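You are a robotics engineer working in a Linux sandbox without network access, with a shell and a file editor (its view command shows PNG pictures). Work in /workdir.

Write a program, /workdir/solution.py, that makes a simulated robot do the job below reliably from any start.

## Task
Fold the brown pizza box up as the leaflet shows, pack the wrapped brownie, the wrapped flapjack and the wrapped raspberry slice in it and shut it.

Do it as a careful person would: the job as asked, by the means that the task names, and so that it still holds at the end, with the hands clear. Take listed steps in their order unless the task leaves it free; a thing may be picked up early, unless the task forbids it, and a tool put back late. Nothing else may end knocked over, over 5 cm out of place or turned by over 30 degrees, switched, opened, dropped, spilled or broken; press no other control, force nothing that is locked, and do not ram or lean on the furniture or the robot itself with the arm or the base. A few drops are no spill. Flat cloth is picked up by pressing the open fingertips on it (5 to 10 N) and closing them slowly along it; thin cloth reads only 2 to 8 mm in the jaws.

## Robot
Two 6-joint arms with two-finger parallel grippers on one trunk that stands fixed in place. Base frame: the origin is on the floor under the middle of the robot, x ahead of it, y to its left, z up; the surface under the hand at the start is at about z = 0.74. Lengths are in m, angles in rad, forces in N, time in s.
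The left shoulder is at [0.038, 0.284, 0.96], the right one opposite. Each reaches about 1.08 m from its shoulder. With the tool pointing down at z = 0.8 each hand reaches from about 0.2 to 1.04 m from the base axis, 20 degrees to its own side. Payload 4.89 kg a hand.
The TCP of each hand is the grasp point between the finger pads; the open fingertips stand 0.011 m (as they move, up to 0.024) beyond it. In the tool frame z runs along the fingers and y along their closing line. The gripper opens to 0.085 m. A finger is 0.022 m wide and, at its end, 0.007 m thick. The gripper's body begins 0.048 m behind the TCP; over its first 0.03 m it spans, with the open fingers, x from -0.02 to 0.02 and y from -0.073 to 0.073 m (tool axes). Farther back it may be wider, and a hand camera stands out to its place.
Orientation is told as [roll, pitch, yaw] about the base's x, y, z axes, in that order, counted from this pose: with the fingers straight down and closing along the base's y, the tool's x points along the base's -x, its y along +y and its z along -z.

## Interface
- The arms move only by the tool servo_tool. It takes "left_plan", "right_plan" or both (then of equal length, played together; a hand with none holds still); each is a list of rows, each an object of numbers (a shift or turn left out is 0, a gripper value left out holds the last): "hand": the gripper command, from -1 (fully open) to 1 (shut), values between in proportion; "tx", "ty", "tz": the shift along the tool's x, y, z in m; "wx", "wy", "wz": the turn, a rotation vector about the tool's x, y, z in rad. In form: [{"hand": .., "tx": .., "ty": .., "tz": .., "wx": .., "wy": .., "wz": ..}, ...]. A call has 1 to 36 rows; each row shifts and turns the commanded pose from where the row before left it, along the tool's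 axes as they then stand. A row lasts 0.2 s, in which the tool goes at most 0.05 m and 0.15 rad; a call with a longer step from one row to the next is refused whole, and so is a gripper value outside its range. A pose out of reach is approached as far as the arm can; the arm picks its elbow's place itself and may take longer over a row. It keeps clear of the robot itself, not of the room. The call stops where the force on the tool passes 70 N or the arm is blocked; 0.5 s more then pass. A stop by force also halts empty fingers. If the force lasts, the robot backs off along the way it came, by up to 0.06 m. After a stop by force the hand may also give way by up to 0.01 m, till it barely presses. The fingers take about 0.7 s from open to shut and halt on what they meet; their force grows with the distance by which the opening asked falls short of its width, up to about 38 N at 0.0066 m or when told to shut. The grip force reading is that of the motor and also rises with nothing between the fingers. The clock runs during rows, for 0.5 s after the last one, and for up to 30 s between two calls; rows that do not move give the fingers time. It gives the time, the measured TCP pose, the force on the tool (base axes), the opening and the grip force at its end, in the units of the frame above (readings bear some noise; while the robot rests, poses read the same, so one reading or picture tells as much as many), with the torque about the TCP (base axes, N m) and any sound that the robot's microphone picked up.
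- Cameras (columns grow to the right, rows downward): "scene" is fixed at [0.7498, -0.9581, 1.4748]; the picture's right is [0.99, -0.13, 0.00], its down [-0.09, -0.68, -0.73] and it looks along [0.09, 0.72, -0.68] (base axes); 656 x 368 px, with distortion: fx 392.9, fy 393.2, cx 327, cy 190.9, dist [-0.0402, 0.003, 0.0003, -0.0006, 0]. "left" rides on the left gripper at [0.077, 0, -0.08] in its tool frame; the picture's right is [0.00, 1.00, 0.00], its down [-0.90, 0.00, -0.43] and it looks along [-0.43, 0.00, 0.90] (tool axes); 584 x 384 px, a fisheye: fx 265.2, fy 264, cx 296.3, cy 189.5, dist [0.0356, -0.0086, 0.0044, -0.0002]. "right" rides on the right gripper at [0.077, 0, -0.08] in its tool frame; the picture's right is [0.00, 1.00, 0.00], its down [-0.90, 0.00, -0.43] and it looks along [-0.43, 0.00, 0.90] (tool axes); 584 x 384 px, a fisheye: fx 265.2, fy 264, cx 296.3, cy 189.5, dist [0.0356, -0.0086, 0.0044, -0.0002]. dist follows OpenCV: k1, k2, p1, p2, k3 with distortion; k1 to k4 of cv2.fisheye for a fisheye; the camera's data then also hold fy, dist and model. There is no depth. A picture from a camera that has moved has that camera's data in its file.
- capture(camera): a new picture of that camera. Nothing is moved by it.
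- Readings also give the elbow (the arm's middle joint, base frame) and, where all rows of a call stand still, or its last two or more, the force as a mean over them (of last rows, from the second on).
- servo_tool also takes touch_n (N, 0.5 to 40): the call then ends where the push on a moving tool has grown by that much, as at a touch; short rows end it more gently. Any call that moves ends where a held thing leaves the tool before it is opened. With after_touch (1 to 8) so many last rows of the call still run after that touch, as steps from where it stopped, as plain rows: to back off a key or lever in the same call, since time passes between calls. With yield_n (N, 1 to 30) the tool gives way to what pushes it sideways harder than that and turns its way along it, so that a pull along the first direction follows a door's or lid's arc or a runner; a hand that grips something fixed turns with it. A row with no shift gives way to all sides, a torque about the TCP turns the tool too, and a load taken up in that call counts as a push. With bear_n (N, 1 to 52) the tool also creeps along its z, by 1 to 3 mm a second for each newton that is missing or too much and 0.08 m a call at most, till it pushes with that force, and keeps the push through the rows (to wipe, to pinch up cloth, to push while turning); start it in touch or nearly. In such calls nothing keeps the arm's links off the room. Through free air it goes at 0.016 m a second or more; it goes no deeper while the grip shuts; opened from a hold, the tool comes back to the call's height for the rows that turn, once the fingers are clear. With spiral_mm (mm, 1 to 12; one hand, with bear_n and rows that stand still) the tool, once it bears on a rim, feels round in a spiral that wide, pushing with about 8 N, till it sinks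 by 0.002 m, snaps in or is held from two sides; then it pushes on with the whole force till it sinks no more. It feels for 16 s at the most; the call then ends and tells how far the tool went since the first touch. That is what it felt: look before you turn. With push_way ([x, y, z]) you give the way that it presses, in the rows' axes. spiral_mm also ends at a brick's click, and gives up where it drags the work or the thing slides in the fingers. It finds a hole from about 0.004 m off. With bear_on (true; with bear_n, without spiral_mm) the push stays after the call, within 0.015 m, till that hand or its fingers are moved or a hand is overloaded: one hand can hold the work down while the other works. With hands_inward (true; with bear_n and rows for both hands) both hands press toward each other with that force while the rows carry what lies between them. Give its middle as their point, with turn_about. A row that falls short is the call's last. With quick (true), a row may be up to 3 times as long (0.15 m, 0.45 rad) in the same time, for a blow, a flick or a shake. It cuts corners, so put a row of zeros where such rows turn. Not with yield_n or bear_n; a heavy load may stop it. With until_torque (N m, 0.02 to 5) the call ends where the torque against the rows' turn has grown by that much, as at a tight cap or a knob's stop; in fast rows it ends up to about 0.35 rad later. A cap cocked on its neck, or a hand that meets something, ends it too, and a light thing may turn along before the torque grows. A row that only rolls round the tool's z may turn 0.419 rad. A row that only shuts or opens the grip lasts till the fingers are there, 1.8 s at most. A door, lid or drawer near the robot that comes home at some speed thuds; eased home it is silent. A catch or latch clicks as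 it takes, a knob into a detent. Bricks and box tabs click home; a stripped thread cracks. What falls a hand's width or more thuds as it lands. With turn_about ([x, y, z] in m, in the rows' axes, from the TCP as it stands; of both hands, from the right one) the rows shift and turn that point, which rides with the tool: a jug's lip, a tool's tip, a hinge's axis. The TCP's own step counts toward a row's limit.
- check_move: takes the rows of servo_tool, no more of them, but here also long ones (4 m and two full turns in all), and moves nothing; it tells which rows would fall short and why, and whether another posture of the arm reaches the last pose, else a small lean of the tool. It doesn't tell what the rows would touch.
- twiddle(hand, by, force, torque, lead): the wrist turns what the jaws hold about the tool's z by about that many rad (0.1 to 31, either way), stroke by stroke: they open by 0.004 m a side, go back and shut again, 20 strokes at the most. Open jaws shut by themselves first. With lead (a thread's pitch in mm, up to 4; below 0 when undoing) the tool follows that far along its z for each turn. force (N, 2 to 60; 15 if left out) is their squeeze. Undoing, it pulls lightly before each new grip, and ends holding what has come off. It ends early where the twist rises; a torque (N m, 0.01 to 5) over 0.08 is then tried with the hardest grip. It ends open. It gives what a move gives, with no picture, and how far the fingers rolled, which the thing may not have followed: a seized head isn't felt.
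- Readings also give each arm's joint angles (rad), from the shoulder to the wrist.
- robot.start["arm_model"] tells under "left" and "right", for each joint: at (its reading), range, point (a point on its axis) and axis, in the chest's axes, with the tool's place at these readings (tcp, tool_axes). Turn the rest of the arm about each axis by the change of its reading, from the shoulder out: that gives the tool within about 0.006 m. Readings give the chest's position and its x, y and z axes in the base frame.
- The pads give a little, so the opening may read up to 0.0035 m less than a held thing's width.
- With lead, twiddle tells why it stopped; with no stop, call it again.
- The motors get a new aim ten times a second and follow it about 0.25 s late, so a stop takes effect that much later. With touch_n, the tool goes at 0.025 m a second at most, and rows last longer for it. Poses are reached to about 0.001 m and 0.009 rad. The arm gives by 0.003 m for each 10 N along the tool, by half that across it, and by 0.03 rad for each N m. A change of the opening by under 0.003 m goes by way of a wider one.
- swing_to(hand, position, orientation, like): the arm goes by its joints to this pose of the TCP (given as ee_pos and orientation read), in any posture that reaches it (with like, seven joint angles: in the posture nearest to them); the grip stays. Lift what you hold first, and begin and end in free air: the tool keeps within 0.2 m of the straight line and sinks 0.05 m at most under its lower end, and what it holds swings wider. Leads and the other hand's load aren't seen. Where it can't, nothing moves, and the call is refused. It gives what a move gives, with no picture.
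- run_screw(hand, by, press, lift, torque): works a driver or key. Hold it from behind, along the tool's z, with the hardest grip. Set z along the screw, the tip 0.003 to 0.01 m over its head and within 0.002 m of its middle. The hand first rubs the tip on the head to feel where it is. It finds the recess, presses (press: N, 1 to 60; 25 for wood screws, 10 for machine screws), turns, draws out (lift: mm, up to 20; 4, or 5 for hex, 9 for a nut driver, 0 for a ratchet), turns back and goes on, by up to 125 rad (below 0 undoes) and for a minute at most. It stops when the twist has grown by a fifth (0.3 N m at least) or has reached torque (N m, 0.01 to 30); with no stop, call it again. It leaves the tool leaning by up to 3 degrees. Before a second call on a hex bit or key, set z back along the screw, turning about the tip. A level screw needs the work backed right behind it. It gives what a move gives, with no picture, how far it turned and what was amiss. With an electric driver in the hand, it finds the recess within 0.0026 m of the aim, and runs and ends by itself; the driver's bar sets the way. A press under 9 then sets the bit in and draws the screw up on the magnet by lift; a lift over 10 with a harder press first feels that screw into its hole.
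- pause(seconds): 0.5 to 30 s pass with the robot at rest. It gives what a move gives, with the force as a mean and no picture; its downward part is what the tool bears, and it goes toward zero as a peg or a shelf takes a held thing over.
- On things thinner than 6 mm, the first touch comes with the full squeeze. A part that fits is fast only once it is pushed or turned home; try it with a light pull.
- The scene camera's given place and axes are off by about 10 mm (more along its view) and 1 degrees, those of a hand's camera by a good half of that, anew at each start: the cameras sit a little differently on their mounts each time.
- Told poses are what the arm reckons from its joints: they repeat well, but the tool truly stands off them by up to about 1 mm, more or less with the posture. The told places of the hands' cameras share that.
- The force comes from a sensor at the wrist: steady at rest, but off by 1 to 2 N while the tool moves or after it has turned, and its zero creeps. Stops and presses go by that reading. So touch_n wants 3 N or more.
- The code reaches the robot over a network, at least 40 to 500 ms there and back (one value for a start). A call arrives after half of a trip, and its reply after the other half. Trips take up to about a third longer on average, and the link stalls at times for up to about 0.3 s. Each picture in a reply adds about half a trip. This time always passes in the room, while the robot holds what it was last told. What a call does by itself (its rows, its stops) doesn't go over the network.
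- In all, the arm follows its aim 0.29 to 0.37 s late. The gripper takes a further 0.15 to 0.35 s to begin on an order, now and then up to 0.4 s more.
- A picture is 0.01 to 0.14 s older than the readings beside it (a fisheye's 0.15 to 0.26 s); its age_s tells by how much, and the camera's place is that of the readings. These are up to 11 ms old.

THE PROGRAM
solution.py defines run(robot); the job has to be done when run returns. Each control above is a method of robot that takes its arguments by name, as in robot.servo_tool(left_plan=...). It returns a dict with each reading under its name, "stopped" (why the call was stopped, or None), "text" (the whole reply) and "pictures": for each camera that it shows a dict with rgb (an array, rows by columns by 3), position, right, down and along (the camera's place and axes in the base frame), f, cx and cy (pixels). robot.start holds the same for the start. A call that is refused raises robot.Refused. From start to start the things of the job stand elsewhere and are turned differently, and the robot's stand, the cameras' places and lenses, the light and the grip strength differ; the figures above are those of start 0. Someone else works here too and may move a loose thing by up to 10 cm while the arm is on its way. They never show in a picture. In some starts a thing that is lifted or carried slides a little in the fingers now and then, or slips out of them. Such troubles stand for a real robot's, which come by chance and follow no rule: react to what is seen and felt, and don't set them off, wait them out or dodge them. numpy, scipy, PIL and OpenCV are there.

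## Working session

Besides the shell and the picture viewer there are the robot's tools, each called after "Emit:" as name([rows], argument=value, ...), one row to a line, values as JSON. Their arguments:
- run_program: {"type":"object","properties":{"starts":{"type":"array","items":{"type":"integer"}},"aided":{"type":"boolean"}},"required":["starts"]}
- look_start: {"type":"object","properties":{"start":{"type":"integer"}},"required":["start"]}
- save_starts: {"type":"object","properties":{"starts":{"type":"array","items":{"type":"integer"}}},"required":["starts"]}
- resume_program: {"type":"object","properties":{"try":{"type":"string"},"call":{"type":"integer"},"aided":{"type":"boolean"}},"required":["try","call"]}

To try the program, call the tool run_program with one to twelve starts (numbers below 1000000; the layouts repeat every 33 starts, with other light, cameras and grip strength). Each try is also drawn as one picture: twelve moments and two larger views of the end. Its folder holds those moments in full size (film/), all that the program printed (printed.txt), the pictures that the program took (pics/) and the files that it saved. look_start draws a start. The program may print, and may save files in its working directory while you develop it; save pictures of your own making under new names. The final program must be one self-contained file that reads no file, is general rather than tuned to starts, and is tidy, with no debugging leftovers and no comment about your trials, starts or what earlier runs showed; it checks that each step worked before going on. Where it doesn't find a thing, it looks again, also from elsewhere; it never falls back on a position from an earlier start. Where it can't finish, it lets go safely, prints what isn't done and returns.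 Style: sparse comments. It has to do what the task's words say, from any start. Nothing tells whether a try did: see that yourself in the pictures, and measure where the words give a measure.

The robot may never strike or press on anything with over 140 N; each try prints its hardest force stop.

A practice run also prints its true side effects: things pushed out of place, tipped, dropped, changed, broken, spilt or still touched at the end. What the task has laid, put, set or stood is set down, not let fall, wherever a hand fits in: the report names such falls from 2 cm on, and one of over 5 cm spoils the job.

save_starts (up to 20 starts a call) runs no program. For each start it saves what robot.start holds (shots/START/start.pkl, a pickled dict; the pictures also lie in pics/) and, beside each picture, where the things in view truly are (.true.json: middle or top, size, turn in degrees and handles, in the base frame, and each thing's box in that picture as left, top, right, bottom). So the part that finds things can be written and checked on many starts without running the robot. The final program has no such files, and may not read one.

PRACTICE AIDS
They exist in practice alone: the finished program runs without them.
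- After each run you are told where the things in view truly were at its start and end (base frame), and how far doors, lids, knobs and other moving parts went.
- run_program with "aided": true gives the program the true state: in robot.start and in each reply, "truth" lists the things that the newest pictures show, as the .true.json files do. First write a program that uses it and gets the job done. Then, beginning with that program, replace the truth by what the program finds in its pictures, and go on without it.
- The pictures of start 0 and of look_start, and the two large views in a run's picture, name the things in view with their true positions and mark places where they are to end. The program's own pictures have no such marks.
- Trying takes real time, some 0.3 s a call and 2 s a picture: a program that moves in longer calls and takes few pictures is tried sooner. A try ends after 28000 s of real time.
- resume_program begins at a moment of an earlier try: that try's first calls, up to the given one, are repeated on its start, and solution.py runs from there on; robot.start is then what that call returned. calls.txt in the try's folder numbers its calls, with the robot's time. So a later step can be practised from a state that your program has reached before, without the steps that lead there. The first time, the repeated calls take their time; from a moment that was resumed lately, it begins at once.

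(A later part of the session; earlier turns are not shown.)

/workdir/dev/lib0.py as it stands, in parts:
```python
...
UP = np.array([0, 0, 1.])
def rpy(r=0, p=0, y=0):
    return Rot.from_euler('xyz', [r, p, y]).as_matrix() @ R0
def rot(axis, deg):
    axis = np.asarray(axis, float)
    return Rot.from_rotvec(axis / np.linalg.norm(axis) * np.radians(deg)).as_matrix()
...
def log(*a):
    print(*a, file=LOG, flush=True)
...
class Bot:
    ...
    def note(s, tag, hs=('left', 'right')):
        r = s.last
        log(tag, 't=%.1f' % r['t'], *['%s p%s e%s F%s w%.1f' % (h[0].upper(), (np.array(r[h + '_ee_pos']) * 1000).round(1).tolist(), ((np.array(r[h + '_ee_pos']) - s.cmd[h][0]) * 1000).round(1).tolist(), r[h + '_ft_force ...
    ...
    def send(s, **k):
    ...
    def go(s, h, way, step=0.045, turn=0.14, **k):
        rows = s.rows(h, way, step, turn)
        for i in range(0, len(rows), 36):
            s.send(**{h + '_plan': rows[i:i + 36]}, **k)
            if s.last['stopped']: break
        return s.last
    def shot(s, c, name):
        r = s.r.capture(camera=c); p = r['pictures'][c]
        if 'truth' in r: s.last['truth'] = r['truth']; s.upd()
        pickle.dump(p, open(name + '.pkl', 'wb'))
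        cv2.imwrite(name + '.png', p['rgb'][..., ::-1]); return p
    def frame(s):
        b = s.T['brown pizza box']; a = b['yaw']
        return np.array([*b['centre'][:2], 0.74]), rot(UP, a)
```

Emit:
run_program(starts=[22], aided=true)

```text
start 22: the program ran to its end; ended at 76 s after 60 calls; force stops 0; side effects: none; picture: runs/007_start22/film.png
truly, at the start (base frame, m): brown pizza box middle [0.745, -0.111, 0.741], turned -179.0 degrees; wrapped brownie middle [0.742, 0.171, 0.751], turned -93.0 degrees; brown pizza box inside top [0.745, -0.113, 0.743], turned -179.0 degrees; wrapped flapjack middle [0.827, 0.169, 0.751], turned 63.0 degrees; wrapped raspberry slice middle [0.949, -0.035, 0.751], turned -70.0 degrees; brown pizza box right back ear middle [0.631, -0.236, 0.741], turned to 0.0 degrees (shut 90.0, open 0.0); brown pizza box back wall middle [0.748, -0.233, 0.741], turned to -0.0 degrees (shut 90.0, open 0.0); brown pizza box right lid wing middle [0.644, -0.356, 0.741], turned to 0.0 degrees (shut 90.0, open 0.0); brown pizza box right side middle [0.628, -0.114, 0.741], turned to 0.0 degrees (shut 90.0, open 0.0); brown pizza box inner wall middle [0.741, 0.068, 0.741], turned to 0.0 degrees (shut 90.0, open 0.0); brown pizza box lid middle [0.751, -0.35, 0.741], turned to 0.0 degrees (shut 90.0, open 0.0); brown pizza box right front ear middle [0.625, 0.009, 0.741], turned to -0.0 degrees (shut 90.0, open 0.0); brown pizza box wall top middle [0.742, 0.04, 0.741], turned to -0.0 degrees (shut 90.0, open 0.0); brown pizza box front wall middle [0.742, 0.011, 0.741], turned to -0.0 degrees (shut 90.0, open 0.0); brown pizza box left back ear middle [0.865, -0.23, 0.741], turned to 0.0 degrees (shut 90.0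, open 0.0); brown pizza box left lid wing middle [0.858, -0.351, 0.741], turned to 0.0 degrees (shut 90.0, open 0.0)
truly, at the end (base frame, m): brown pizza box middle [0.745, -0.111, 0.741], turned -179.0 degrees; wrapped brownie middle [0.742, 0.171, 0.751], turned -93.0 degrees; brown pizza box inside top [0.745, -0.113, 0.743], turned -179.0 degrees; wrapped flapjack middle [0.827, 0.169, 0.751], turned 63.0 degrees; wrapped raspberry slice middle [0.949, -0.035, 0.751], turned -70.0 degrees; brown pizza box lid flap middle [0.754, -0.463, 0.741], turned to 0.0 degrees (shut 90.0, open 0.0); brown pizza box right lid wing middle [0.644, -0.356, 0.741], turned to 0.0 degrees (shut 90.0, open 0.0); brown pizza box lid middle [0.751, -0.35, 0.741], turned to 0.0 degrees (shut 90.0, open 0.0); brown pizza box left lid wing middle [0.858, -0.351, 0.741], turned to 0.0 degrees (shut 90.0, open 0.0); brown pizza box inner wall middle [0.741, 0.068, 0.741], turned to 0.0 degrees (shut 90.0, open 0.0); brown pizza box right front ear middle [0.625, 0.009, 0.741], turned to -0.0 degrees (shut 90.0, open 0.0); brown pizza box back wall middle [0.748, -0.233, 0.741], turned to -0.0 degrees (shut 90.0, open 0.0); brown pizza box right back ear middle [0.631, -0.236, 0.741], turned to 0.0 degrees (shut 90.0, open 0.0); brown pizza box wall top middle [0.742, 0.04, 0.741], turned to -0.0 degrees (shut 90.0, open 0.0); brown pizza box front wall middle [0.742, 0.011, 0.741], turned to -0.0 degrees (shut 90.0, open 0.0); brown pizza box left back ear middle [0.865, -0.23, 0.741], turned to 0.0 degrees (shut 90.0, open 0.0)
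truly, parts that move: brown pizza box right back ear turns from 90 (shut) to 0 (open) degrees: 0 at the start, 0 to 0 on the way, 0 at the end; brown pizza box back wall turns from 90 (shut) to 0 (open) degrees: -0 at the start, -0 to -0 on the way, -0 at the end; brown pizza box right lid wing turns from 90 (shut) to 0 (open) degrees: 0 at the start, 0 to 0 on the way, 0 at the end; brown pizza box right side turns from 90 (shut) to 0 (open) degrees: 0 at the start, 0 to 0 on the way, 0 at the end; brown pizza box inner wall turns from 90 (shut) to 0 (open) degrees: 0 at the start, 0 to 0 on the way, 0 at the end; brown pizza box lid turns from 90 (shut) to 0 (open) degrees: 0 at the start, 0 to 0 on the way, 0 at the end; brown pizza box right front ear turns from 90 (shut) to 0 (open) degrees: -0 at the start, -0 to -0 on the way, -0 at the end; brown pizza box wall top turns from 90 (shut) to 0 (open) degrees: -0 at the start, -0 to -0 on the way, -0 at the end
```

```bash
cd /workdir; d=$(ls -d runs/* | tail -1); sed 's/box\[.* t0//' $d/log.txt | cut -c1-120
```

```text
go t=2.5 R p[700.3, -549.9, 799.7] e[0.3, 0.1, -0.3] F[0.2, 0.4, -0.1] w85.2   
still t=4.0 R p[700.1, -550.0, 800.0] e[0.1, 0.0, 0.0] F[-0.1, -0.2, 0.0] w85.2   
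(0, 0, 1) t=5.0 R p[700.4, -549.8, 801.2] e[0.4, 0.2, 0.2] F[0.4, 0.0, 0.2] w85.2   
(0, 0, 1) t=6.0 R p[700.3, -549.7, 802.3] e[0.3, 0.3, 0.3] F[0.0, -0.1, 0.0] w85.2   
(0, 0, 1) t=7.0 R p[700.4, -549.9, 803.3] e[0.4, 0.1, 0.3] F[0.2, 0.1, 0.1] w85.2   
(0, 0, -1) t=8.1 R p[700.3, -550.0, 802.1] e[0.3, 0.0, 0.1] F[0.1, 0.2, -0.1] w85.2   
(0, 0, -1) t=9.1 R p[700.6, -549.8, 801.3] e[0.6, 0.2, 0.3] F[0.3, -0.1, 0.0] w85.2   
(0, 0, -1) t=10.1 R p[700.2, -550.0, 800.2] e[0.2, 0.0, 0.2] F[0.1, 0.1, 0.0] w85.2   
(1, 0, 0) t=11.1 R p[701.2, -550.3, 800.0] e[0.2, -0.3, 0.0] F[0.0, -0.2, -0.1] w85.2   
(1, 0, 0) t=12.1 R p[702.5, -549.7, 800.3] e[0.5, 0.3, 0.3] F[-0.2, -0.2, -0.5] w85.2   
(1, 0, 0) t=13.3 R p[703.6, -549.8, 800.0] e[0.6, 0.2, 0.0] F[0.2, -0.2, -0.2] w85.2   
(-1, 0, 0) t=14.3 R p[702.7, -549.7, 799.8] e[0.7, 0.3, -0.2] F[0.0, -0.6, -0.1] w85.2   
(-1, 0, 0) t=15.3 R p[701.2, -550.2, 800.0] e[0.2, -0.2, 0.0] F[0.4, 0.3, -0.1] w85.2   
(-1, 0, 0) t=16.3 R p[700.4, -549.9, 800.1] e[0.4, 0.1, 0.1] F[0.3, -0.1, -0.1] w85.2   
(0, 1, 0) t=17.3 R p[700.6, -548.7, 800.2] e[0.6, 0.3, 0.2] F[0.6, 0.2, 0.2] w85.2   
(0, 1, 0) t=18.3 R p[700.1, -547.7, 800.2] e[0.1, 0.3, 0.2] F[0.4, -0.2, 0.0] w85.2   
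(0, 1, 0) t=19.3 R p[700.4, -546.4, 800.1] e[0.4, 0.6, 0.1] F[0.0, -0.4, -0.1] w85.2   
(0, -1, 0) t=20.3 R p[700.0, -547.5, 800.1] e[0.0, 0.5, 0.1] F[0.3, -0.2, 0.1] w85.2   
(0, -1, 0) t=21.4 R p[700.8, -549.0, 800.2] e[0.8, 0.0, 0.2] F[0.4, 0.2, 0.1] w85.2   
(0, -1, 0) t=22.4 R p[700.2, -550.0, 800.2] e[0.2, 0.0, 0.2] F[0.3, -0.2, 0.0] w85.2   
(10, 0, 0) t=23.4 R p[710.9, -549.7, 800.4] e[0.9, 0.3, 0.4] F[0.3, 0.0, 0.1] w85.2   
(-10, 0, 0) t=24.4 R p[700.1, -549.9, 799.9] e[0.1, 0.1, -0.1] F[0.2, 0.1, -0.1] w85.2   
(0, 0, 10) t=25.4 R p[700.3, -549.9, 810.6] e[0.3, 0.1, 0.6] F[0.0, -0.3, -0.4] w85.2   
(0, 0, -10) t=26.5 R p[700.2, -550.0, 800.1] e[0.2, 0.0, 0.1] F[0.5, -0.3, 0.4] w85.2   
(0, 10, 0) t=27.5 R p[700.2, -539.6, 800.1] e[0.2, 0.4, 0.1] F[-0.1, -0.1, -0.1] w85.2   
(0, -10, 0) t=28.6 R p[700.3, -549.6, 800.2] e[0.3, 0.4, 0.2] F[0.5, 0.4, 0.0] w85.2   
touch t=31.7 R p[700.6, -549.9, 751.1] e[0.6, 0.1, -0.0] F[-0.7, -0.4, 1.1] w85.2  stopped in row 2 (right hand): the fo
(0, 0, -1) t=32.7 R p[700.6, -549.9, 751.1] e[0.6, 0.1, 1.0] F[-0.6, -0.8, 2.7] w85.2   
(0, 0, -1) t=33.8 R p[700.6, -549.9, 751.1] e[0.6, 0.1, 2.0] F[-1.1, -0.4, 4.8] w85.2   
(0, 0, -1) t=34.8 R p[700.6, -549.9, 751.0] e[0.6, 0.1, 2.9] F[-2.0, 0.2, 7.0] w85.7   
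(0, 0, -1) t=35.8 R p[700.6, -550.0, 751.0] e[0.6, 0.0, 3.9] F[-2.4, 0.2, 9.5] w85.7   
(0, 0, 0) t=36.8 R p[700.6, -550.0, 751.0] e[0.6, 0.0, 3.9] F[-2.1, -0.1, 9.2] w85.7   
(0, 0, 0) t=37.9 R p[700.6, -550.0, 751.0] e[0.6, 0.0, 3.9] F[-2.4, 0.1, 9.6] w85.7   
(0, 0, 1) t=38.9 R p[700.6, -550.0, 751.0] e[0.6, 0.0, 2.9] F[-1.9, -0.2, 7.4] w85.7   
(0, 0, 1) t=39.9 R p[700.6, -549.9, 751.1] e[0.6, 0.1, 2.0] F[-1.1, 0.2, 5.1] w85.2   
(0, 0, 1) t=40.9 R p[700.6, -549.9, 751.1] e[0.6, 0.1, 1.0] F[-0.2, -0.2, 2.7] w85.2   
(0, 0, 1) t=41.9 R p[700.5, -549.9, 751.2] e[0.5, 0.1, 0.1] F[-0.3, -0.3, 0.3] w85.2   
(0, 0, 1) t=42.9 R p[700.8, -549.7, 752.3] e[0.8, 0.3, 0.2] F[0.0, -0.4, 0.3] w85.2   
(0, 0, 1) t=43.9 R p[701.0, -549.9, 753.3] e[1.0, 0.1, 0.2] F[-0.2, -0.6, -0.4] w85.2   
touch g-0.5 t=49.1 R p[700.7, -550.1, 758.1] e[0.7, -0.1, -0.0] F[-0.1, 0.2, 1.4] w64.4  stopped in row 1 (right hand): 
  2 more t=50.1 R p[700.7, -550.1, 758.1] e[0.7, -0.1, 2.0] F[-1.1, 0.0, 5.0] w64.4   
touch g0 t=55.2 R p[700.5, -549.6, 762.4] e[0.5, 0.4, -0.0] F[-0.1, 0.2, 1.8] w43.2  stopped in row 1 (right hand): the 
  2 more t=56.2 R p[700.5, -549.6, 762.3] e[0.5, 0.4, 1.9] F[-0.8, -0.1, 5.1] w43.2   
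touch g0.5 t=61.1 R p[700.7, -549.7, 764.3] e[0.7, 0.3, -0.0] F[-0.3, 0.0, 1.3] w21.3  stopped in row 1 (right hand): th
  2 more t=62.1 R p[700.6, -549.7, 764.3] e[0.6, 0.3, 2.0] F[-1.2, -0.1, 4.6] w21.3   
touch g0.8 t=67.1 R p[700.5, -549.5, 764.7] e[0.5, 0.5, -0.0] F[0.3, -0.2, 1.5] w7.7  stopped in row 1 (right hand): the
  2 more t=68.1 R p[700.5, -549.6, 764.6] e[0.5, 0.4, 1.9] F[-0.8, 0.0, 5.1] w7.7   
touch g1 t=73.1 R p[700.7, -549.7, 764.1] e[0.7, 0.3, -0.0] F[-0.6, -0.1, 1.5] w0.0  stopped in row 1 (right hand): the 
  2 more t=74.2 R p[700.6, -549.6, 764.1] e[0.6, 0.4, 2.0] F[-1.3, -0.1, 4.9] w0.0   
```

```bash
cd /workdir; cat > dev/e2.py <<'E'
def run(robot):
    b = Bot(robot); o, B = b.frame(); H=('right',)
    W = lambda x, y, z: o + B @ np.array([x, y, z]) / 1000
    ex, ey = B[:, 0], B[:, 1]
    RL = rot(ex, 30) @ rpy(0, 0, -0.8)
    b.go('left', [(W(0, -60, 150), RL, 1), (W(0, -60, 35), RL, 1)])
    b.go('left', [(W(0, -60, 15), RL)], touch_n=10)
    b.go('left', [(b.cmd['left'][0]-UP*0.008, RL)]); b.note('L hold')
    yaw = np.arctan2(ex[1], ex[0]) - np.pi / 2
    RR = rot(ey, 4) @ rpy(0, 0, yaw)
    tip = lambda R: R @ np.array([0, 0.0426, 0.0111])
    y = 50
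    b.go('right', [(W(150, y, 150) - tip(RR), RR, -1), (W(150, y, 8) - tip(RR), RR, -1)]); b.note('R above',H)
    b.go('right', [(W(150, y, -8) - tip(RR), RR)], touch_n=4, step=0.002); b.note('R table',H)
    p = b.cmd['right'][0]; log('tip', B.T @ (p + tip(RR) - o) * 1000)
    b.go('right', [(p - ex * 0.015, RR)], touch_n=4, step=0.002); b.note('R edge',H)
    p = b.cmd['right'][0]; q = B.T @ (p + tip(RR) - o) * 1000; log('tip', q)
    b.go('right', [(p - ex * 0.0015, RR)]); b.note('R press',H)
    r = 51.1
    for a in [2, 5, 10, 15, 20, 30, 45, 60, 75, 90]:
        t = np.radians(a)
        b.go('right', [(W(q[0] - r + (r - 1.5) * np.cos(t), y, q[2] + r * min(np.sin(t),0.72)) - tip(RR), RR)], step=0.004); b.note('arc %d' % a,H)
        if a in (20, 90): b.shot('right', 'r%d' % a)
    b.go('right', [(W(150, y, 35) - tip(RR), RR)], step=0.01); b.note('back',H)
    b.last = robot.pause(seconds=5); b.note('wait',H)
    b.shot('right', 'r99')
E
cat dev/lib0.py dev/e2.py > solution.py
```

```text
(no output)
```

Emit:
run_program(starts=[22], aided=true)

```text
start 22: the program ran to its end; ended at 37 s after 22 calls; force stops 0; side effects: bake box is still touched; picture: runs/008_start22/film.png
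truly, at the start (base frame, m): brown pizza box middle [0.745, -0.111, 0.741], turned -179.0 degrees; wrapped brownie middle [0.742, 0.171, 0.751], turned -93.0 degrees; brown pizza box inside top [0.745, -0.113, 0.743], turned -179.0 degrees; wrapped flapjack middle [0.827, 0.169, 0.751], turned 63.0 degrees; wrapped raspberry slice middle [0.949, -0.035, 0.751], turned -70.0 degrees; brown pizza box right back ear middle [0.631, -0.236, 0.741], turned to 0.0 degrees (shut 90.0, open 0.0); brown pizza box back wall middle [0.748, -0.233, 0.741], turned to -0.0 degrees (shut 90.0, open 0.0); brown pizza box right lid wing middle [0.644, -0.356, 0.741], turned to 0.0 degrees (shut 90.0, open 0.0); brown pizza box right side middle [0.628, -0.114, 0.741], turned to 0.0 degrees (shut 90.0, open 0.0); brown pizza box inner wall middle [0.741, 0.068, 0.741], turned to 0.0 degrees (shut 90.0, open 0.0); brown pizza box lid middle [0.751, -0.35, 0.741], turned to 0.0 degrees (shut 90.0, open 0.0); brown pizza box right front ear middle [0.625, 0.009, 0.741], turned to -0.0 degrees (shut 90.0, open 0.0); brown pizza box wall top middle [0.742, 0.04, 0.741], turned to -0.0 degrees (shut 90.0, open 0.0); brown pizza box front wall middle [0.742, 0.011, 0.741], turned to -0.0 degrees (shut 90.0, open 0.0); brown pizza box left back ear middle [0.865, -0.23, 0.741], turned to 0.0 degrees (shut 90.0, open 0.0); brown pizza box left lid wing middle [0.858, -0.351, 0.741], turned to 0.0 degrees (shut 90.0, open 0.0)
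truly, at the end (base frame, m): brown pizza box middle [0.753, -0.109, 0.741], turned -178.0 degrees; wrapped brownie middle [0.742, 0.171, 0.751], turned -93.0 degrees; brown pizza box inside top [0.753, -0.111, 0.743], turned -178.0 degrees; wrapped flapjack middle [0.827, 0.169, 0.751], turned 63.0 degrees; wrapped raspberry slice middle [0.949, -0.035, 0.751], turned -70.0 degrees; brown pizza box right side middle [0.636, -0.114, 0.742], turned to 0.7 degrees (shut 90.0, open 0.0); brown pizza box front wall middle [0.747, 0.013, 0.741], turned to 0.0 degrees (shut 90.0, open 0.0); brown pizza box right back ear middle [0.641, -0.236, 0.742], turned to 0.0 degrees (shut 90.0, open 0.0); brown pizza box wall top middle [0.746, 0.042, 0.742], turned to -0.0 degrees (shut 90.0, open 0.0); brown pizza box inner wall middle [0.745, 0.07, 0.742], turned to -0.0 degrees (shut 90.0, open 0.0); brown pizza box right front ear middle [0.63, 0.008, 0.742], turned to 0.0 degrees (shut 90.0, open 0.0); brown pizza box left side middle [0.87, -0.104, 0.742], turned to 0.0 degrees (shut 90.0, open 0.0); brown pizza box left front ear middle [0.864, 0.018, 0.742], turned to 0.0 degrees (shut 90.0, open 0.0); brown pizza box back wall middle [0.758, -0.231, 0.741], turned to 0.0 degrees (shut 90.0, open 0.0); brown pizza box right lid wing middle [0.656, -0.356, 0.742], turned to 0.0 degrees (shut 90.0, open 0.0); brown pizza box left back ear middle [0.875, -0.226, 0.742], turned to 0.0 degrees (shut 90.0, open 0.0)
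truly, parts that move: brown pizza box right back ear turns from 90 (shut) to 0 (open) degrees: 0 at the start, 0 to 0 on the way, 0 at the end; brown pizza box back wall turns from 90 (shut) to 0 (open) degrees: -0 at the start, -0 to -0 on the way, 0 at the end; brown pizza box right lid wing turns from 90 (shut) to 0 (open) degrees: 0 at the start, 0 to 0 on the way, 0 at the end; brown pizza box right side turns from 90 (shut) to 0 (open) degrees: 0 at the start, 0 to 0.8 on the way, 0.7 at the end; brown pizza box inner wall turns from 90 (shut) to 0 (open) degrees: 0 at the start, 0 to 0 on the way, -0 at the end; brown pizza box lid turns from 90 (shut) to 0 (open) degrees: 0 at the start, 0 to 0 on the way, -0 at the end; brown pizza box right front ear turns from 90 (shut) to 0 (open) degrees: -0 at the start, -0 to -0 on the way, 0 at the end; brown pizza box wall top turns from 90 (shut) to 0 (open) degrees: -0 at the start, -0 to -0 on the way, -0 at the end
```

```bash
cd /workdir; d=$(ls -d runs/* | tail -1); cut -c1-190 $d/log.txt
```

```text
L hold t=5.6 L p[743.5, -50.5, 767.7] e[-0.5, 0.5, 6.9] F[-3.6, 1.2, 15.5] w0.0 R p[632.3, -239.2, 1028.9] e[-0.3, 0.2, 0.4] F[-0.1, 0.0, 0.0] w85.2 box[0.745, -0.111, 0.741] -179.0 t0  
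R above t=9.6 R p[637.9, -162.4, 762.2] e[0.3, 0.5, 0.2] F[1.9, 5.4, -2.6] w85.2 box[0.745, -0.111, 0.741] -179.0 t0  
R table t=11.5 R p[637.5, -162.9, 754.3] e[-0.1, -0.0, -0.0] F[0.0, 0.4, 0.7] w85.2 box[0.745, -0.111, 0.741] -179.0 t0 stopped in row 6 (right hand): the force on the tool changed by as muc
tip [150.      50.       0.2554]
R edge t=13.9 R p[652.7, -162.6, 754.5] e[0.1, 0.0, 0.2] F[-2.5, -1.6, 0.3] w85.2 box[0.751, -0.11, 0.741] -178.0 t0  
tip [135.      50.       0.2554]
R press t=15.0 R p[654.4, -162.6, 754.4] e[0.3, -0.0, 0.1] F[-2.7, -1.4, 0.1] w85.2 box[0.753, -0.109, 0.741] -178.0 t0  
arc 2 t=16.0 R p[654.7, -162.4, 756.3] e[0.6, 0.2, 0.2] F[-0.3, -0.1, -0.5] w85.2 box[0.753, -0.109, 0.741] -178.0 t0 RS=0.8  
arc 5 t=17.0 R p[654.5, -162.6, 758.5] e[0.2, -0.0, -0.3] F[-0.4, 0.1, -0.8] w85.2 box[0.753, -0.109, 0.741] -178.0 t0 RS=0.8  
arc 10 t=18.3 R p[655.4, -162.8, 763.2] e[0.5, -0.2, 0.0] F[-0.2, 0.4, -0.7] w85.2 box[0.753, -0.109, 0.741] -178.0 t0 RS=0.8  
arc 15 t=19.5 R p[656.4, -162.2, 767.0] e[0.6, 0.4, -0.5] F[0.0, -0.6, -1.0] w85.2 box[0.753, -0.109, 0.741] -178.0 t0 RS=0.7  
arc 20 t=20.7 R p[657.6, -162.5, 772.2] e[0.5, 0.0, 0.4] F[0.0, -0.3, -1.2] w85.2 box[0.753, -0.109, 0.741] -178.0 t0 RS=0.7  
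arc 30 t=22.4 R p[661.2, -162.6, 780.0] e[0.4, -0.1, 0.1] F[-0.6, 0.0, -1.0] w85.2 box[0.753, -0.109, 0.741] -178.0 t0 RS=0.7  
arc 45 t=24.1 R p[669.1, -162.1, 790.3] e[0.5, 0.2, -0.1] F[-0.7, 0.3, -0.7] w85.2 box[0.753, -0.109, 0.741] -178.0 t0 RS=0.7  
arc 60 t=25.7 R p[679.4, -162.0, 791.5] e[0.5, 0.2, 0.4] F[-0.2, -0.2, -0.3] w85.2 box[0.753, -0.109, 0.741] -178.0 t0 RS=0.7  
arc 75 t=27.1 R p[691.3, -162.5, 791.1] e[0.4, -0.5, 0.0] F[-0.2, 0.1, -0.4] w85.2 box[0.753, -0.109, 0.741] -178.0 t0 RS=0.7  
arc 90 t=28.7 R p[703.9, -161.7, 790.9] e[0.2, 0.0, -0.2] F[-0.5, 0.0, 0.0] w85.2 box[0.753, -0.109, 0.741] -178.0 t0 RS=0.7  
back t=31.2 R p[638.0, -162.7, 789.4] e[0.4, 0.2, 0.4] F[0.0, -0.6, -0.4] w85.2 box[0.753, -0.109, 0.741] -178.0 t0 RS=0.7  
wait t=36.9 R p[638.1, -162.8, 789.4] e[0.5, 0.1, 0.4] F[0.3, -0.3, -0.4] w85.2 box[0.753, -0.109, 0.741] -178.0 t0 RS=0.7  
```

```bash
cd /workdir; python3 - <<'E'
s=open('dev/e2.py').read()
s=s.replace("RL = rot(ex, 30) @ rpy(0, 0, -0.8)","RL = rot(ex, 20) @ rpy(0, 0, np.arctan2(ex[1], ex[0]) + np.pi / 2)")
s=s.replace("[(W(0, -60, 150), RL, 1), (W(0, -60, 35), RL, 1)]","[(W(-20, -70, 150), RL, -1), (W(-20, -70, 25), RL, -1)]")
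s=s.replace("W(0, -60, 15)","W(-20, -70, 5)").replace("UP*0.008","UP*0.015").replace("y = 50","y = 30")
s=s.replace("b.note('L hold')","b.note('L hold'); b.shot('left','l0')")
s=s.replace("if a in (20, 90): b.shot('right', 'r%d' % a)","if a in (20, 90): b.shot('scene', 's%d' % a)")
open('dev/e2.py','w').write(s)
E
cat dev/lib0.py dev/e2.py > solution.py
```

```text
(no output)
```

Emit:
run_program(starts=[22], aided=true)

```text
start 22: the program ran to its end; ended at 38 s after 23 calls; force stops 0; side effects: bake box is still touched; picture: runs/009_start22/film.png
truly, at the start (base frame, m): brown pizza box middle [0.745, -0.111, 0.741], turned -179.0 degrees; wrapped brownie middle [0.742, 0.171, 0.751], turned -93.0 degrees; brown pizza box inside top [0.745, -0.113, 0.743], turned -179.0 degrees; wrapped flapjack middle [0.827, 0.169, 0.751], turned 63.0 degrees; wrapped raspberry slice middle [0.949, -0.035, 0.751], turned -70.0 degrees; brown pizza box right back ear middle [0.631, -0.236, 0.741], turned to 0.0 degrees (shut 90.0, open 0.0); brown pizza box back wall middle [0.748, -0.233, 0.741], turned to -0.0 degrees (shut 90.0, open 0.0); brown pizza box right lid wing middle [0.644, -0.356, 0.741], turned to 0.0 degrees (shut 90.0, open 0.0); brown pizza box right side middle [0.628, -0.114, 0.741], turned to 0.0 degrees (shut 90.0, open 0.0); brown pizza box inner wall middle [0.741, 0.068, 0.741], turned to 0.0 degrees (shut 90.0, open 0.0); brown pizza box lid middle [0.751, -0.35, 0.741], turned to 0.0 degrees (shut 90.0, open 0.0); brown pizza box right front ear middle [0.625, 0.009, 0.741], turned to -0.0 degrees (shut 90.0, open 0.0); brown pizza box wall top middle [0.742, 0.04, 0.741], turned to -0.0 degrees (shut 90.0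, open 0.0); brown pizza box front wall middle [0.742, 0.011, 0.741], turned to -0.0 degrees (shut 90.0, open 0.0); brown pizza box left back ear middle [0.865, -0.23, 0.741], turned to 0.0 degrees (shut 90.0, open 0.0); brown pizza box left lid wing middle [0.858, -0.351, 0.741], turned to 0.0 degrees (shut 90.0, open 0.0)
truly, at the end (base frame, m): brown pizza box middle [0.75, -0.11, 0.741], turned -178.0 degrees; wrapped brownie middle [0.742, 0.171, 0.751], turned -93.0 degrees; brown pizza box inside top [0.751, -0.112, 0.743], turned -178.0 degrees; wrapped raspberry slice middle [0.949, -0.035, 0.751], turned -70.0 degrees; brown pizza box right side middle [0.633, -0.114, 0.741], turned to 0.0 degrees (shut 90.0, open 0.0); brown pizza box front wall middle [0.747, 0.012, 0.742], turned to 0.0 degrees (shut 90.0, open 0.0); brown pizza box wall top middle [0.746, 0.041, 0.742], turned to -0.0 degrees (shut 90.0, open 0.0); brown pizza box right back ear middle [0.637, -0.236, 0.742], turned to 0.0 degrees (shut 90.0, open 0.0); brown pizza box inner wall middle [0.745, 0.069, 0.742], turned to -0.0 degrees (shut 90.0, open 0.0); brown pizza box left front ear middle [0.863, 0.016, 0.742], turned to 0.0 degrees (shut 90.0, open 0.0); brown pizza box left side middle [0.868, -0.106, 0.742], turned to 0.0 degrees (shut 90.0, open 0.0); brown pizza box right front ear middle [0.63, 0.009, 0.742], turned to 0.0 degrees (shut 90.0, open 0.0); brown pizza box back wall middle [0.754, -0.232, 0.741], turned to -0.0 degrees (shut 90.0, open 0.0); brown pizza box left back ear middle [0.871, -0.228, 0.742], turned to 0.0 degrees (shut 90.0, open 0.0); brown pizza box right lid wing middle [0.651, -0.356, 0.742], turned to 0.0 degrees (shut 90.0, open 0.0); brown pizza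 box lid middle [0.758, -0.349, 0.741], turned to 0.0 degrees (shut 90.0, open 0.0)
truly, parts that move: brown pizza box right back ear turns from 90 (shut) to 0 (open) degrees: 0 at the start, 0 to 0 on the way, 0 at the end; brown pizza box back wall turns from 90 (shut) to 0 (open) degrees: -0 at the start, -0 to -0 on the way, -0 at the end; brown pizza box right lid wing turns from 90 (shut) to 0 (open) degrees: 0 at the start, 0 to 0 on the way, 0 at the end; brown pizza box right side turns from 90 (shut) to 0 (open) degrees: 0 at the start, 0 to 0 on the way, 0 at the end; brown pizza box inner wall turns from 90 (shut) to 0 (open) degrees: 0 at the start, 0 to 0 on the way, -0 at the end; brown pizza box lid turns from 90 (shut) to 0 (open) degrees: 0 at the start, 0 to 0 on the way, 0 at the end; brown pizza box right front ear turns from 90 (shut) to 0 (open) degrees: -0 at the start, -0 to -0 on the way, 0 at the end; brown pizza box wall top turns from 90 (shut) to 0 (open) degrees: -0 at the start, -0 to -0 on the way, -0 at the end
```

```bash
cd /workdir; d=$(ls -d runs/* | tail -1); cut -c1-190 $d/log.txt
```

```text
L hold t=6.4 L p[764.1, -40.9, 756.2] e[0.3, -0.2, 14.2] F[-7.4, 1.4, 27.6] w85.7 R p[632.1, -239.2, 1029.4] e[-0.5, 0.2, 0.9] F[0.2, 0.0, 0.1] w85.2 box[0.745, -0.111, 0.741] -179.0 t0  
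R above t=10.8 R p[636.5, -142.7, 762.2] e[-0.8, 0.2, 0.2] F[2.5, 4.9, -2.5] w85.2 box[0.745, -0.111, 0.741] -179.0 t0  
R table t=12.8 R p[637.9, -142.4, 754.3] e[0.6, 0.5, -0.0] F[-0.3, 0.0, 0.8] w85.2 box[0.746, -0.111, 0.741] -179.0 t0 stopped in row 7 (right hand): the force on the tool changed by as much
tip [150.      30.       0.2554]
R edge t=15.2 R p[649.0, -142.5, 754.4] e[-0.0, 0.2, 0.1] F[-0.1, 0.0, 0.0] w85.2 box[0.75, -0.11, 0.741] -178.0 t0 stopped in row 8 (right hand): the force on the tool changed by as much as
tip [138.2571  30.       0.2554]
R press t=16.2 R p[650.3, -142.2, 754.4] e[-0.2, 0.5, 0.1] F[-0.2, -0.3, 0.1] w85.2 box[0.75, -0.11, 0.741] -178.0 t0  
arc 2 t=17.3 R p[650.3, -142.3, 755.5] e[-0.2, 0.4, -0.6] F[-0.3, -0.1, -0.3] w85.2 box[0.75, -0.11, 0.741] -178.0 t0  
arc 5 t=18.3 R p[650.3, -142.1, 758.9] e[-0.4, 0.6, 0.1] F[-0.4, 0.2, -0.4] w85.2 box[0.75, -0.11, 0.741] -178.0 t0  
arc 10 t=19.5 R p[651.2, -142.5, 762.5] e[-0.1, 0.1, -0.7] F[-0.1, -0.6, -0.8] w85.2 box[0.75, -0.11, 0.741] -178.0 t0  
arc 15 t=20.7 R p[652.0, -143.1, 767.5] e[-0.2, -0.5, -0.0] F[-0.4, -0.4, -0.6] w85.2 box[0.75, -0.11, 0.741] -178.0 t0  
arc 20 t=21.9 R p[653.5, -142.3, 771.6] e[0.0, 0.3, -0.2] F[-0.3, -0.2, -0.5] w85.2 box[0.75, -0.11, 0.741] -178.0 t0  
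arc 30 t=23.6 R p[656.6, -142.5, 779.7] e[-0.5, 0.0, -0.2] F[-0.2, -0.1, 0.0] w85.2 box[0.75, -0.11, 0.741] -178.0 t0  
arc 45 t=25.2 R p[664.5, -142.3, 790.9] e[-0.5, 0.1, 0.5] F[-0.3, -0.1, -0.3] w85.2 box[0.75, -0.11, 0.741] -178.0 t0  
arc 60 t=26.7 R p[675.0, -141.6, 791.3] e[-0.3, 0.6, 0.2] F[-0.5, -0.5, -0.4] w85.2 box[0.75, -0.11, 0.741] -178.0 t0  
arc 75 t=28.1 R p[686.5, -141.8, 790.6] e[-0.8, 0.2, -0.5] F[-0.1, 0.0, -0.3] w85.2 box[0.75, -0.11, 0.741] -178.0 t0  
arc 90 t=29.6 R p[700.4, -141.7, 791.1] e[0.3, 0.1, 0.0] F[-0.3, -0.2, 0.2] w85.2 box[0.75, -0.11, 0.741] -178.0 t0  
back t=32.1 R p[636.6, -142.7, 788.4] e[-0.7, 0.2, -0.6] F[0.2, -0.4, -0.4] w85.2 box[0.75, -0.11, 0.741] -178.0 t0  
wait t=37.8 R p[636.7, -142.7, 788.3] e[-0.6, 0.2, -0.7] F[0.2, -0.4, -0.2] w85.2 box[0.75, -0.11, 0.741] -178.0 t0  
```

```bash
cd /workdir; cat > dev/e2.py <<'E'
def run(robot):
    b = Bot(robot); o, B = b.frame(); H=('right',)
    W = lambda x, y, z: o + B @ np.array([x, y, z]) / 1000
    ex, ey = B[:, 0], B[:, 1]
    RL = rot(ex, 20) @ rpy(0, 0, np.arctan2(ex[1], ex[0]) + np.pi / 2)
    b.go('left', [(W(-20, -70, 150), RL, -1), (W(-20, -70, 25), RL, -1)])
    b.go('left', [(W(-20, -70, 5), RL)], touch_n=10)
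    b.go('left', [(b.cmd['left'][0]-UP*0.018, RL)]); b.note('L hold')
    yaw = np.arctan2(ex[1], ex[0]) - np.pi / 2
    RR = rot(ey, 4) @ rpy(0, 0, yaw)
    tip = lambda R: R @ np.array([0, 0.0426, 0.0111])
    y = 30
    b.go('right', [(W(150, y, 150) - tip(RR), RR, -1), (W(150, y, 8) - tip(RR), RR, -1)])
    b.go('right', [(W(150, y, -8) - tip(RR), RR)], touch_n=4, step=0.002); b.note('R table')
    p = b.cmd['right'][0]
    b.go('right', [(p - ex * 0.006, RR)]); b.note('near')
    for i in range(7):
        b.go('right', [(b.cmd['right'][0] - ex * 0.0015, RR)]); b.note('push')
    b.last = robot.pause(seconds=3); b.note('wait')
    for i in range(8):
        b.go('right', [(b.cmd['right'][0] - ex * 0.001 + UP * 0.002, RR)]); b.note('lift')
    b.shot('right', 'r99')
E
cat dev/lib0.py dev/e2.py > solution.py
```

```text
(no output)
```

Emit:
run_program(starts=[22], aided=true)

```text
start 22: the program ran to its end; ended at 35 s after 23 calls; force stops 0; side effects: bake box is still touched; picture: runs/010_start22/film.png
truly, at the start (base frame, m): brown pizza box middle [0.745, -0.111, 0.741], turned -179.0 degrees; wrapped brownie middle [0.742, 0.171, 0.751], turned -93.0 degrees; brown pizza box inside top [0.745, -0.113, 0.743], turned -179.0 degrees; wrapped flapjack middle [0.827, 0.169, 0.751], turned 63.0 degrees; wrapped raspberry slice middle [0.949, -0.035, 0.751], turned -70.0 degrees; brown pizza box right back ear middle [0.631, -0.236, 0.741], turned to 0.0 degrees (shut 90.0, open 0.0); brown pizza box back wall middle [0.748, -0.233, 0.741], turned to -0.0 degrees (shut 90.0, open 0.0); brown pizza box right lid wing middle [0.644, -0.356, 0.741], turned to 0.0 degrees (shut 90.0, open 0.0); brown pizza box right side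 middle [0.628, -0.114, 0.741], turned to 0.0 degrees (shut 90.0, open 0.0); brown pizza box inner wall middle [0.741, 0.068, 0.741], turned to 0.0 degrees (shut 90.0, open 0.0); brown pizza box lid middle [0.751, -0.35, 0.741], turned to 0.0 degrees (shut 90.0, open 0.0); brown pizza box right front ear middle [0.625, 0.009, 0.741], turned to -0.0 degrees (shut 90.0, open 0.0); brown pizza box wall top middle [0.742, 0.04, 0.741], turned to -0.0 degrees (shut 90.0, open 0.0); brown pizza box front wall middle [0.742, 0.011, 0.741], turned to -0.0 degrees (shut 90.0, open 0.0); brown pizza box left back ear middle [0.865, -0.23, 0.741], turned to 0.0 degrees (shut 90.0, open 0.0); brown pizza box left lid wing middle [0.858, -0.351, 0.741], turned to 0.0 degrees (shut 90.0, open 0.0)
truly, at the end (base frame, m): brown pizza box middle [0.756, -0.11, 0.741], turned -178.0 degrees; wrapped brownie middle [0.742, 0.171, 0.751], turned -93.0 degrees; brown pizza box inside top [0.756, -0.111, 0.743], turned -178.0 degrees; wrapped flapjack middle [0.827, 0.169, 0.751], turned 63.0 degrees; wrapped raspberry slice middle [0.949, -0.035, 0.751], turned -70.0 degrees; brown pizza box right side middle [0.639, -0.115, 0.742], turned to 1.0 degrees (shut 90.0, open 0.0); brown pizza box front wall middle [0.751, 0.012, 0.742], turned to 0.1 degrees (shut 90.0, open 0.0); brown pizza box wall top middle [0.749, 0.041, 0.742], turned to -0.0 degrees (shut 90.0, open 0.0); brown pizza box right back ear middle [0.644, -0.236, 0.742], turned to 0.0 degrees (shut 90.0, open 0.0); brown pizza box inner wall middle [0.748, 0.07, 0.742], turned to -0.0 degrees (shut 90.0, open 0.0); brown pizza box left front ear middle [0.867, 0.017, 0.742], turned to 0.0 degrees (shut 90.0, open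 0.0); brown pizza box left side middle [0.873, -0.105, 0.742], turned to 0.0 degrees (shut 90.0, open 0.0); brown pizza box back wall middle [0.761, -0.232, 0.741], turned to 0.0 degrees (shut 90.0, open 0.0); brown pizza box right front ear middle [0.634, 0.008, 0.742], turned to 0.0 degrees (shut 90.0, open 0.0); brown pizza box right lid wing middle [0.659, -0.357, 0.742], turned to 0.0 degrees (shut 90.0, open 0.0); brown pizza box left back ear middle [0.877, -0.227, 0.742], turned to 0.0 degrees (shut 90.0, open 0.0)
truly, parts that move: brown pizza box right back ear turns from 90 (shut) to 0 (open) degrees: 0 at the start, 0 to 0 on the way, 0 at the end; brown pizza box back wall turns from 90 (shut) to 0 (open) degrees: -0 at the start, -0 to -0 on the way, 0 at the end; brown pizza box right lid wing turns from 90 (shut) to 0 (open) degrees: 0 at the start, 0 to 0 on the way, 0 at the end; brown pizza box right side turns from 90 (shut) to 0 (open) degrees: 0 at the start, 0 to 2.5 on the way, 1 at the end; brown pizza box inner wall turns from 90 (shut) to 0 (open) degrees: 0 at the start, 0 to 0 on the way, -0 at the end; brown pizza box lid turns from 90 (shut) to 0 (open) degrees: 0 at the start, 0 to 0 on the way, 0 at the end; brown pizza box right front ear turns from 90 (shut) to 0 (open) degrees: -0 at the start, -0 to -0 on the way, 0 at the end; brown pizza box wall top turns from 90 (shut) to 0 (open) degrees: -0 at the start, -0 to -0 on the way, -0 at the end
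```

```bash
cd /workdir; d=$(ls -d runs/* | tail -1); cut -c1-230 $d/log.txt | sed 's/, /,/g'
```

```text
L hold t=6.4 L p[764.7,-40.2,756.2] e[0.9,0.5,17.2] F[-6.9,1.1,33.5] w85.7 R p[631.9,-239.2,1029.5] e[-0.7,0.2,1.0] F[0.0,-0.4,-0.1] w85.2 box[0.745,-0.111,0.741] -179.0 t0  
R table t=13.4 L p[765.6,-40.0,756.6] e[1.8,0.7,17.6] F[-1.3,0.4,3.4] w85.7 R p[639.0,-143.0,754.3] e[1.7,-0.1,-0.0] F[0.6,0.4,0.6] w85.2 box[0.746,-0.111,0.741] -179.0 t0 stopped in row 7 (right hand): the force on 
near t=14.4 L p[765.7,-40.1,756.6] e[1.9,0.6,17.6] F[-1.5,0.8,3.7] w85.7 R p[644.1,-143.0,754.0] e[0.8,-0.2,-0.3] F[-1.5,-0.2,2.4] w85.2 box[0.746,-0.111,0.741] -179.0 t0  
push t=15.4 L p[765.7,-40.1,756.6] e[1.9,0.6,17.6] F[-1.3,0.5,3.9] w85.7 R p[646.2,-142.7,754.2] e[1.4,0.1,-0.1] F[-0.2,0.4,0.3] w85.2 box[0.746,-0.111,0.741] -179.0 t0  
push t=16.6 L p[765.9,-40.1,756.7] e[2.1,0.6,17.7] F[-0.3,0.4,3.6] w85.7 R p[646.7,-142.6,754.1] e[0.4,0.1,-0.2] F[-2.4,-1.5,1.9] w85.2 box[0.746,-0.111,0.741] -179.0 t0  
push t=17.6 L p[766.3,-40.3,756.8] e[2.5,0.4,17.8] F[0.5,0.5,3.9] w85.2 R p[648.0,-142.5,754.2] e[0.2,0.2,-0.1] F[-2.6,-0.6,0.9] w85.2 box[0.747,-0.111,0.741] -179.0 t0  
push t=18.6 L p[766.5,-40.2,756.8] e[2.7,0.5,17.8] F[1.3,0.6,3.8] w85.2 R p[649.1,-142.6,754.1] e[-0.2,0.1,-0.2] F[-3.6,-0.7,1.2] w85.2 box[0.748,-0.111,0.741] -179.0 t0  
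push t=19.6 L p[766.4,-40.2,756.8] e[2.6,0.5,17.8] F[1.3,1.0,3.7] w85.2 R p[651.1,-142.9,754.3] e[0.3,-0.3,-0.0] F[-3.4,-1.3,0.8] w85.2 box[0.75,-0.111,0.741] -178.0 t0  
push t=20.6 L p[766.4,-40.2,756.8] e[2.6,0.5,17.8] F[0.4,0.5,3.8] w85.7 R p[652.3,-143.0,754.2] e[0.0,-0.4,-0.1] F[-2.9,-1.2,0.6] w85.2 box[0.752,-0.11,0.741] -178.0 t0  
push t=21.7 L p[766.5,-40.2,756.8] e[2.7,0.5,17.8] F[1.2,0.7,3.5] w85.7 R p[653.9,-143.2,754.5] e[0.1,-0.6,0.2] F[-3.5,-1.5,0.7] w85.2 box[0.753,-0.11,0.741] -178.0 t0  
wait t=25.4 L p[766.6,-40.1,756.8] e[2.8,0.6,17.8] F[1.6,0.8,3.7] w85.7 R p[654.3,-143.1,754.6] e[0.5,-0.5,0.3] F[-3.3,-2.3,0.4] w85.2 box[0.753,-0.11,0.741] -178.0 t0  
lift t=26.4 L p[766.5,-40.1,756.8] e[2.7,0.6,17.8] F[1.2,1.2,3.6] w85.7 R p[655.1,-142.7,754.9] e[0.3,-0.1,-1.4] F[-2.6,-1.8,-0.9] w85.2 box[0.754,-0.11,0.741] -178.0 t0  
lift t=27.4 L p[766.5,-40.3,756.8] e[2.7,0.4,17.8] F[1.3,0.7,3.9] w85.7 R p[656.4,-143.2,756.9] e[0.6,-0.6,-1.4] F[-2.3,-1.0,-2.0] w85.2 box[0.755,-0.11,0.742] -178.0 t0 RS=2.5  
lift t=29.3 L p[766.5,-40.3,756.8] e[2.7,0.4,17.8] F[1.1,0.6,3.8] w85.7 R p[657.6,-142.5,760.0] e[0.8,0.0,-0.3] F[0.1,-0.1,-0.4] w85.2 box[0.756,-0.11,0.741] -178.0 t0 RS=1  
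lift t=30.3 L p[766.5,-40.3,756.8] e[2.7,0.4,17.8] F[1.1,0.4,4.2] w85.7 R p[657.5,-142.5,762.2] e[-0.3,0.0,-0.1] F[0.4,-0.1,-0.5] w85.2 box[0.756,-0.11,0.741] -178.0 t0 RS=1  
lift t=31.3 L p[766.5,-40.3,756.8] e[2.7,0.4,17.8] F[1.0,0.6,3.7] w85.7 R p[658.6,-141.9,763.8] e[-0.2,0.6,-0.5] F[0.1,-0.2,-0.2] w85.2 box[0.756,-0.11,0.741] -178.0 t0 RS=1  
lift t=32.6 L p[766.4,-40.3,756.8] e[2.6,0.4,17.8] F[1.4,0.4,3.5] w85.7 R p[659.5,-142.5,766.1] e[-0.3,-0.0,-0.2] F[0.1,-0.3,-0.9] w85.2 box[0.756,-0.11,0.741] -178.0 t0 RS=1  
lift t=33.6 L p[766.4,-40.3,756.8] e[2.6,0.4,17.8] F[0.9,0.6,4.1] w85.7 R p[660.5,-142.2,768.1] e[-0.3,0.3,-0.2] F[-0.3,-0.1,-0.5] w85.2 box[0.756,-0.11,0.741] -178.0 t0 RS=1  
lift t=34.6 L p[766.4,-40.3,756.8] e[2.6,0.4,17.8] F[0.9,0.6,4.0] w85.7 R p[661.5,-142.7,770.1] e[-0.3,-0.2,-0.2] F[0.1,-0.3,-0.3] w85.2 box[0.756,-0.11,0.741] -178.0 t0 RS=1  
```

```bash
cd /workdir; cat > dev/e2.py <<'E'
def run(robot):
    b = Bot(robot); o, B = b.frame(); H=('right',)
    W = lambda x, y, z: o + B @ np.array([x, y, z]) / 1000
    ex, ey = B[:, 0], B[:, 1]
    RL = rot(ex, 20) @ rpy(0, 0, np.arctan2(ex[1], ex[0]) + np.pi / 2)
    b.go('left', [(W(-30, -70, 150), RL, -1), (W(-30, -70, 25), RL, -1)])
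    b.go('left', [(W(-30, -70, 5), RL)], touch_n=10)
    b.send(left_plan=[{}] * 6, bear_n=30, bear_on=True, push_way=(RL.T @ -UP).tolist()); b.note('L bear')
    yaw = np.arctan2(ex[1], ex[0]) - np.pi / 2
    RR = rot(ey, 4) @ rpy(0, 0, yaw)
    tip = lambda R: R @ np.array([0, 0.0426, 0.0111])
    y = 40
    b.go('right', [(W(150, y, 150) - tip(RR), RR, -1), (W(150, y, 8) - tip(RR), RR, -1)])
    b.go('right', [(W(150, y, -8) - tip(RR), RR)], touch_n=4, step=0.002); b.note('R table')
    p = b.cmd['right'][0]
    b.go('right', [(p - ex * 0.015, RR)], touch_n=4, step=0.002); b.note('R edge')
    p = b.cmd['right'][0]; q = B.T @ (p + tip(RR) - o) * 1000; log('tip', q)
    b.go('right', [(p - ex * 0.002, RR)]); b.note('R press')
    r = 51.1
    for a in [2, 5, 10, 15, 20, 30, 45]:
        t = np.radians(a)
        b.go('right', [(W(q[0] - r + (r - 2) * np.cos(t), y, q[2] + r * min(np.sin(t),0.72)) - tip(RR), RR)], step=0.004); b.note('arc %d' % a,H)
    for x in [120, 105, 93, 83, 73, 63, 55]:
        z = 25 if x > 70 else 18
        b.go('right', [(W(x, y, z) - tip(RR), RR)], step=0.01); b.note('in %d' % x,H)
        b.go('right', [(W(140, y, 25) - tip(RR), RR)], step=0.01); b.note('   back',H)
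    b.last = robot.pause(seconds=5); b.note('wait',H)
    b.last = robot.pause(seconds=20); b.note('wait',H)
    b.shot('scene', 's99')
E
cat dev/lib0.py dev/e2.py > solution.py
```

```text
(no output)
```

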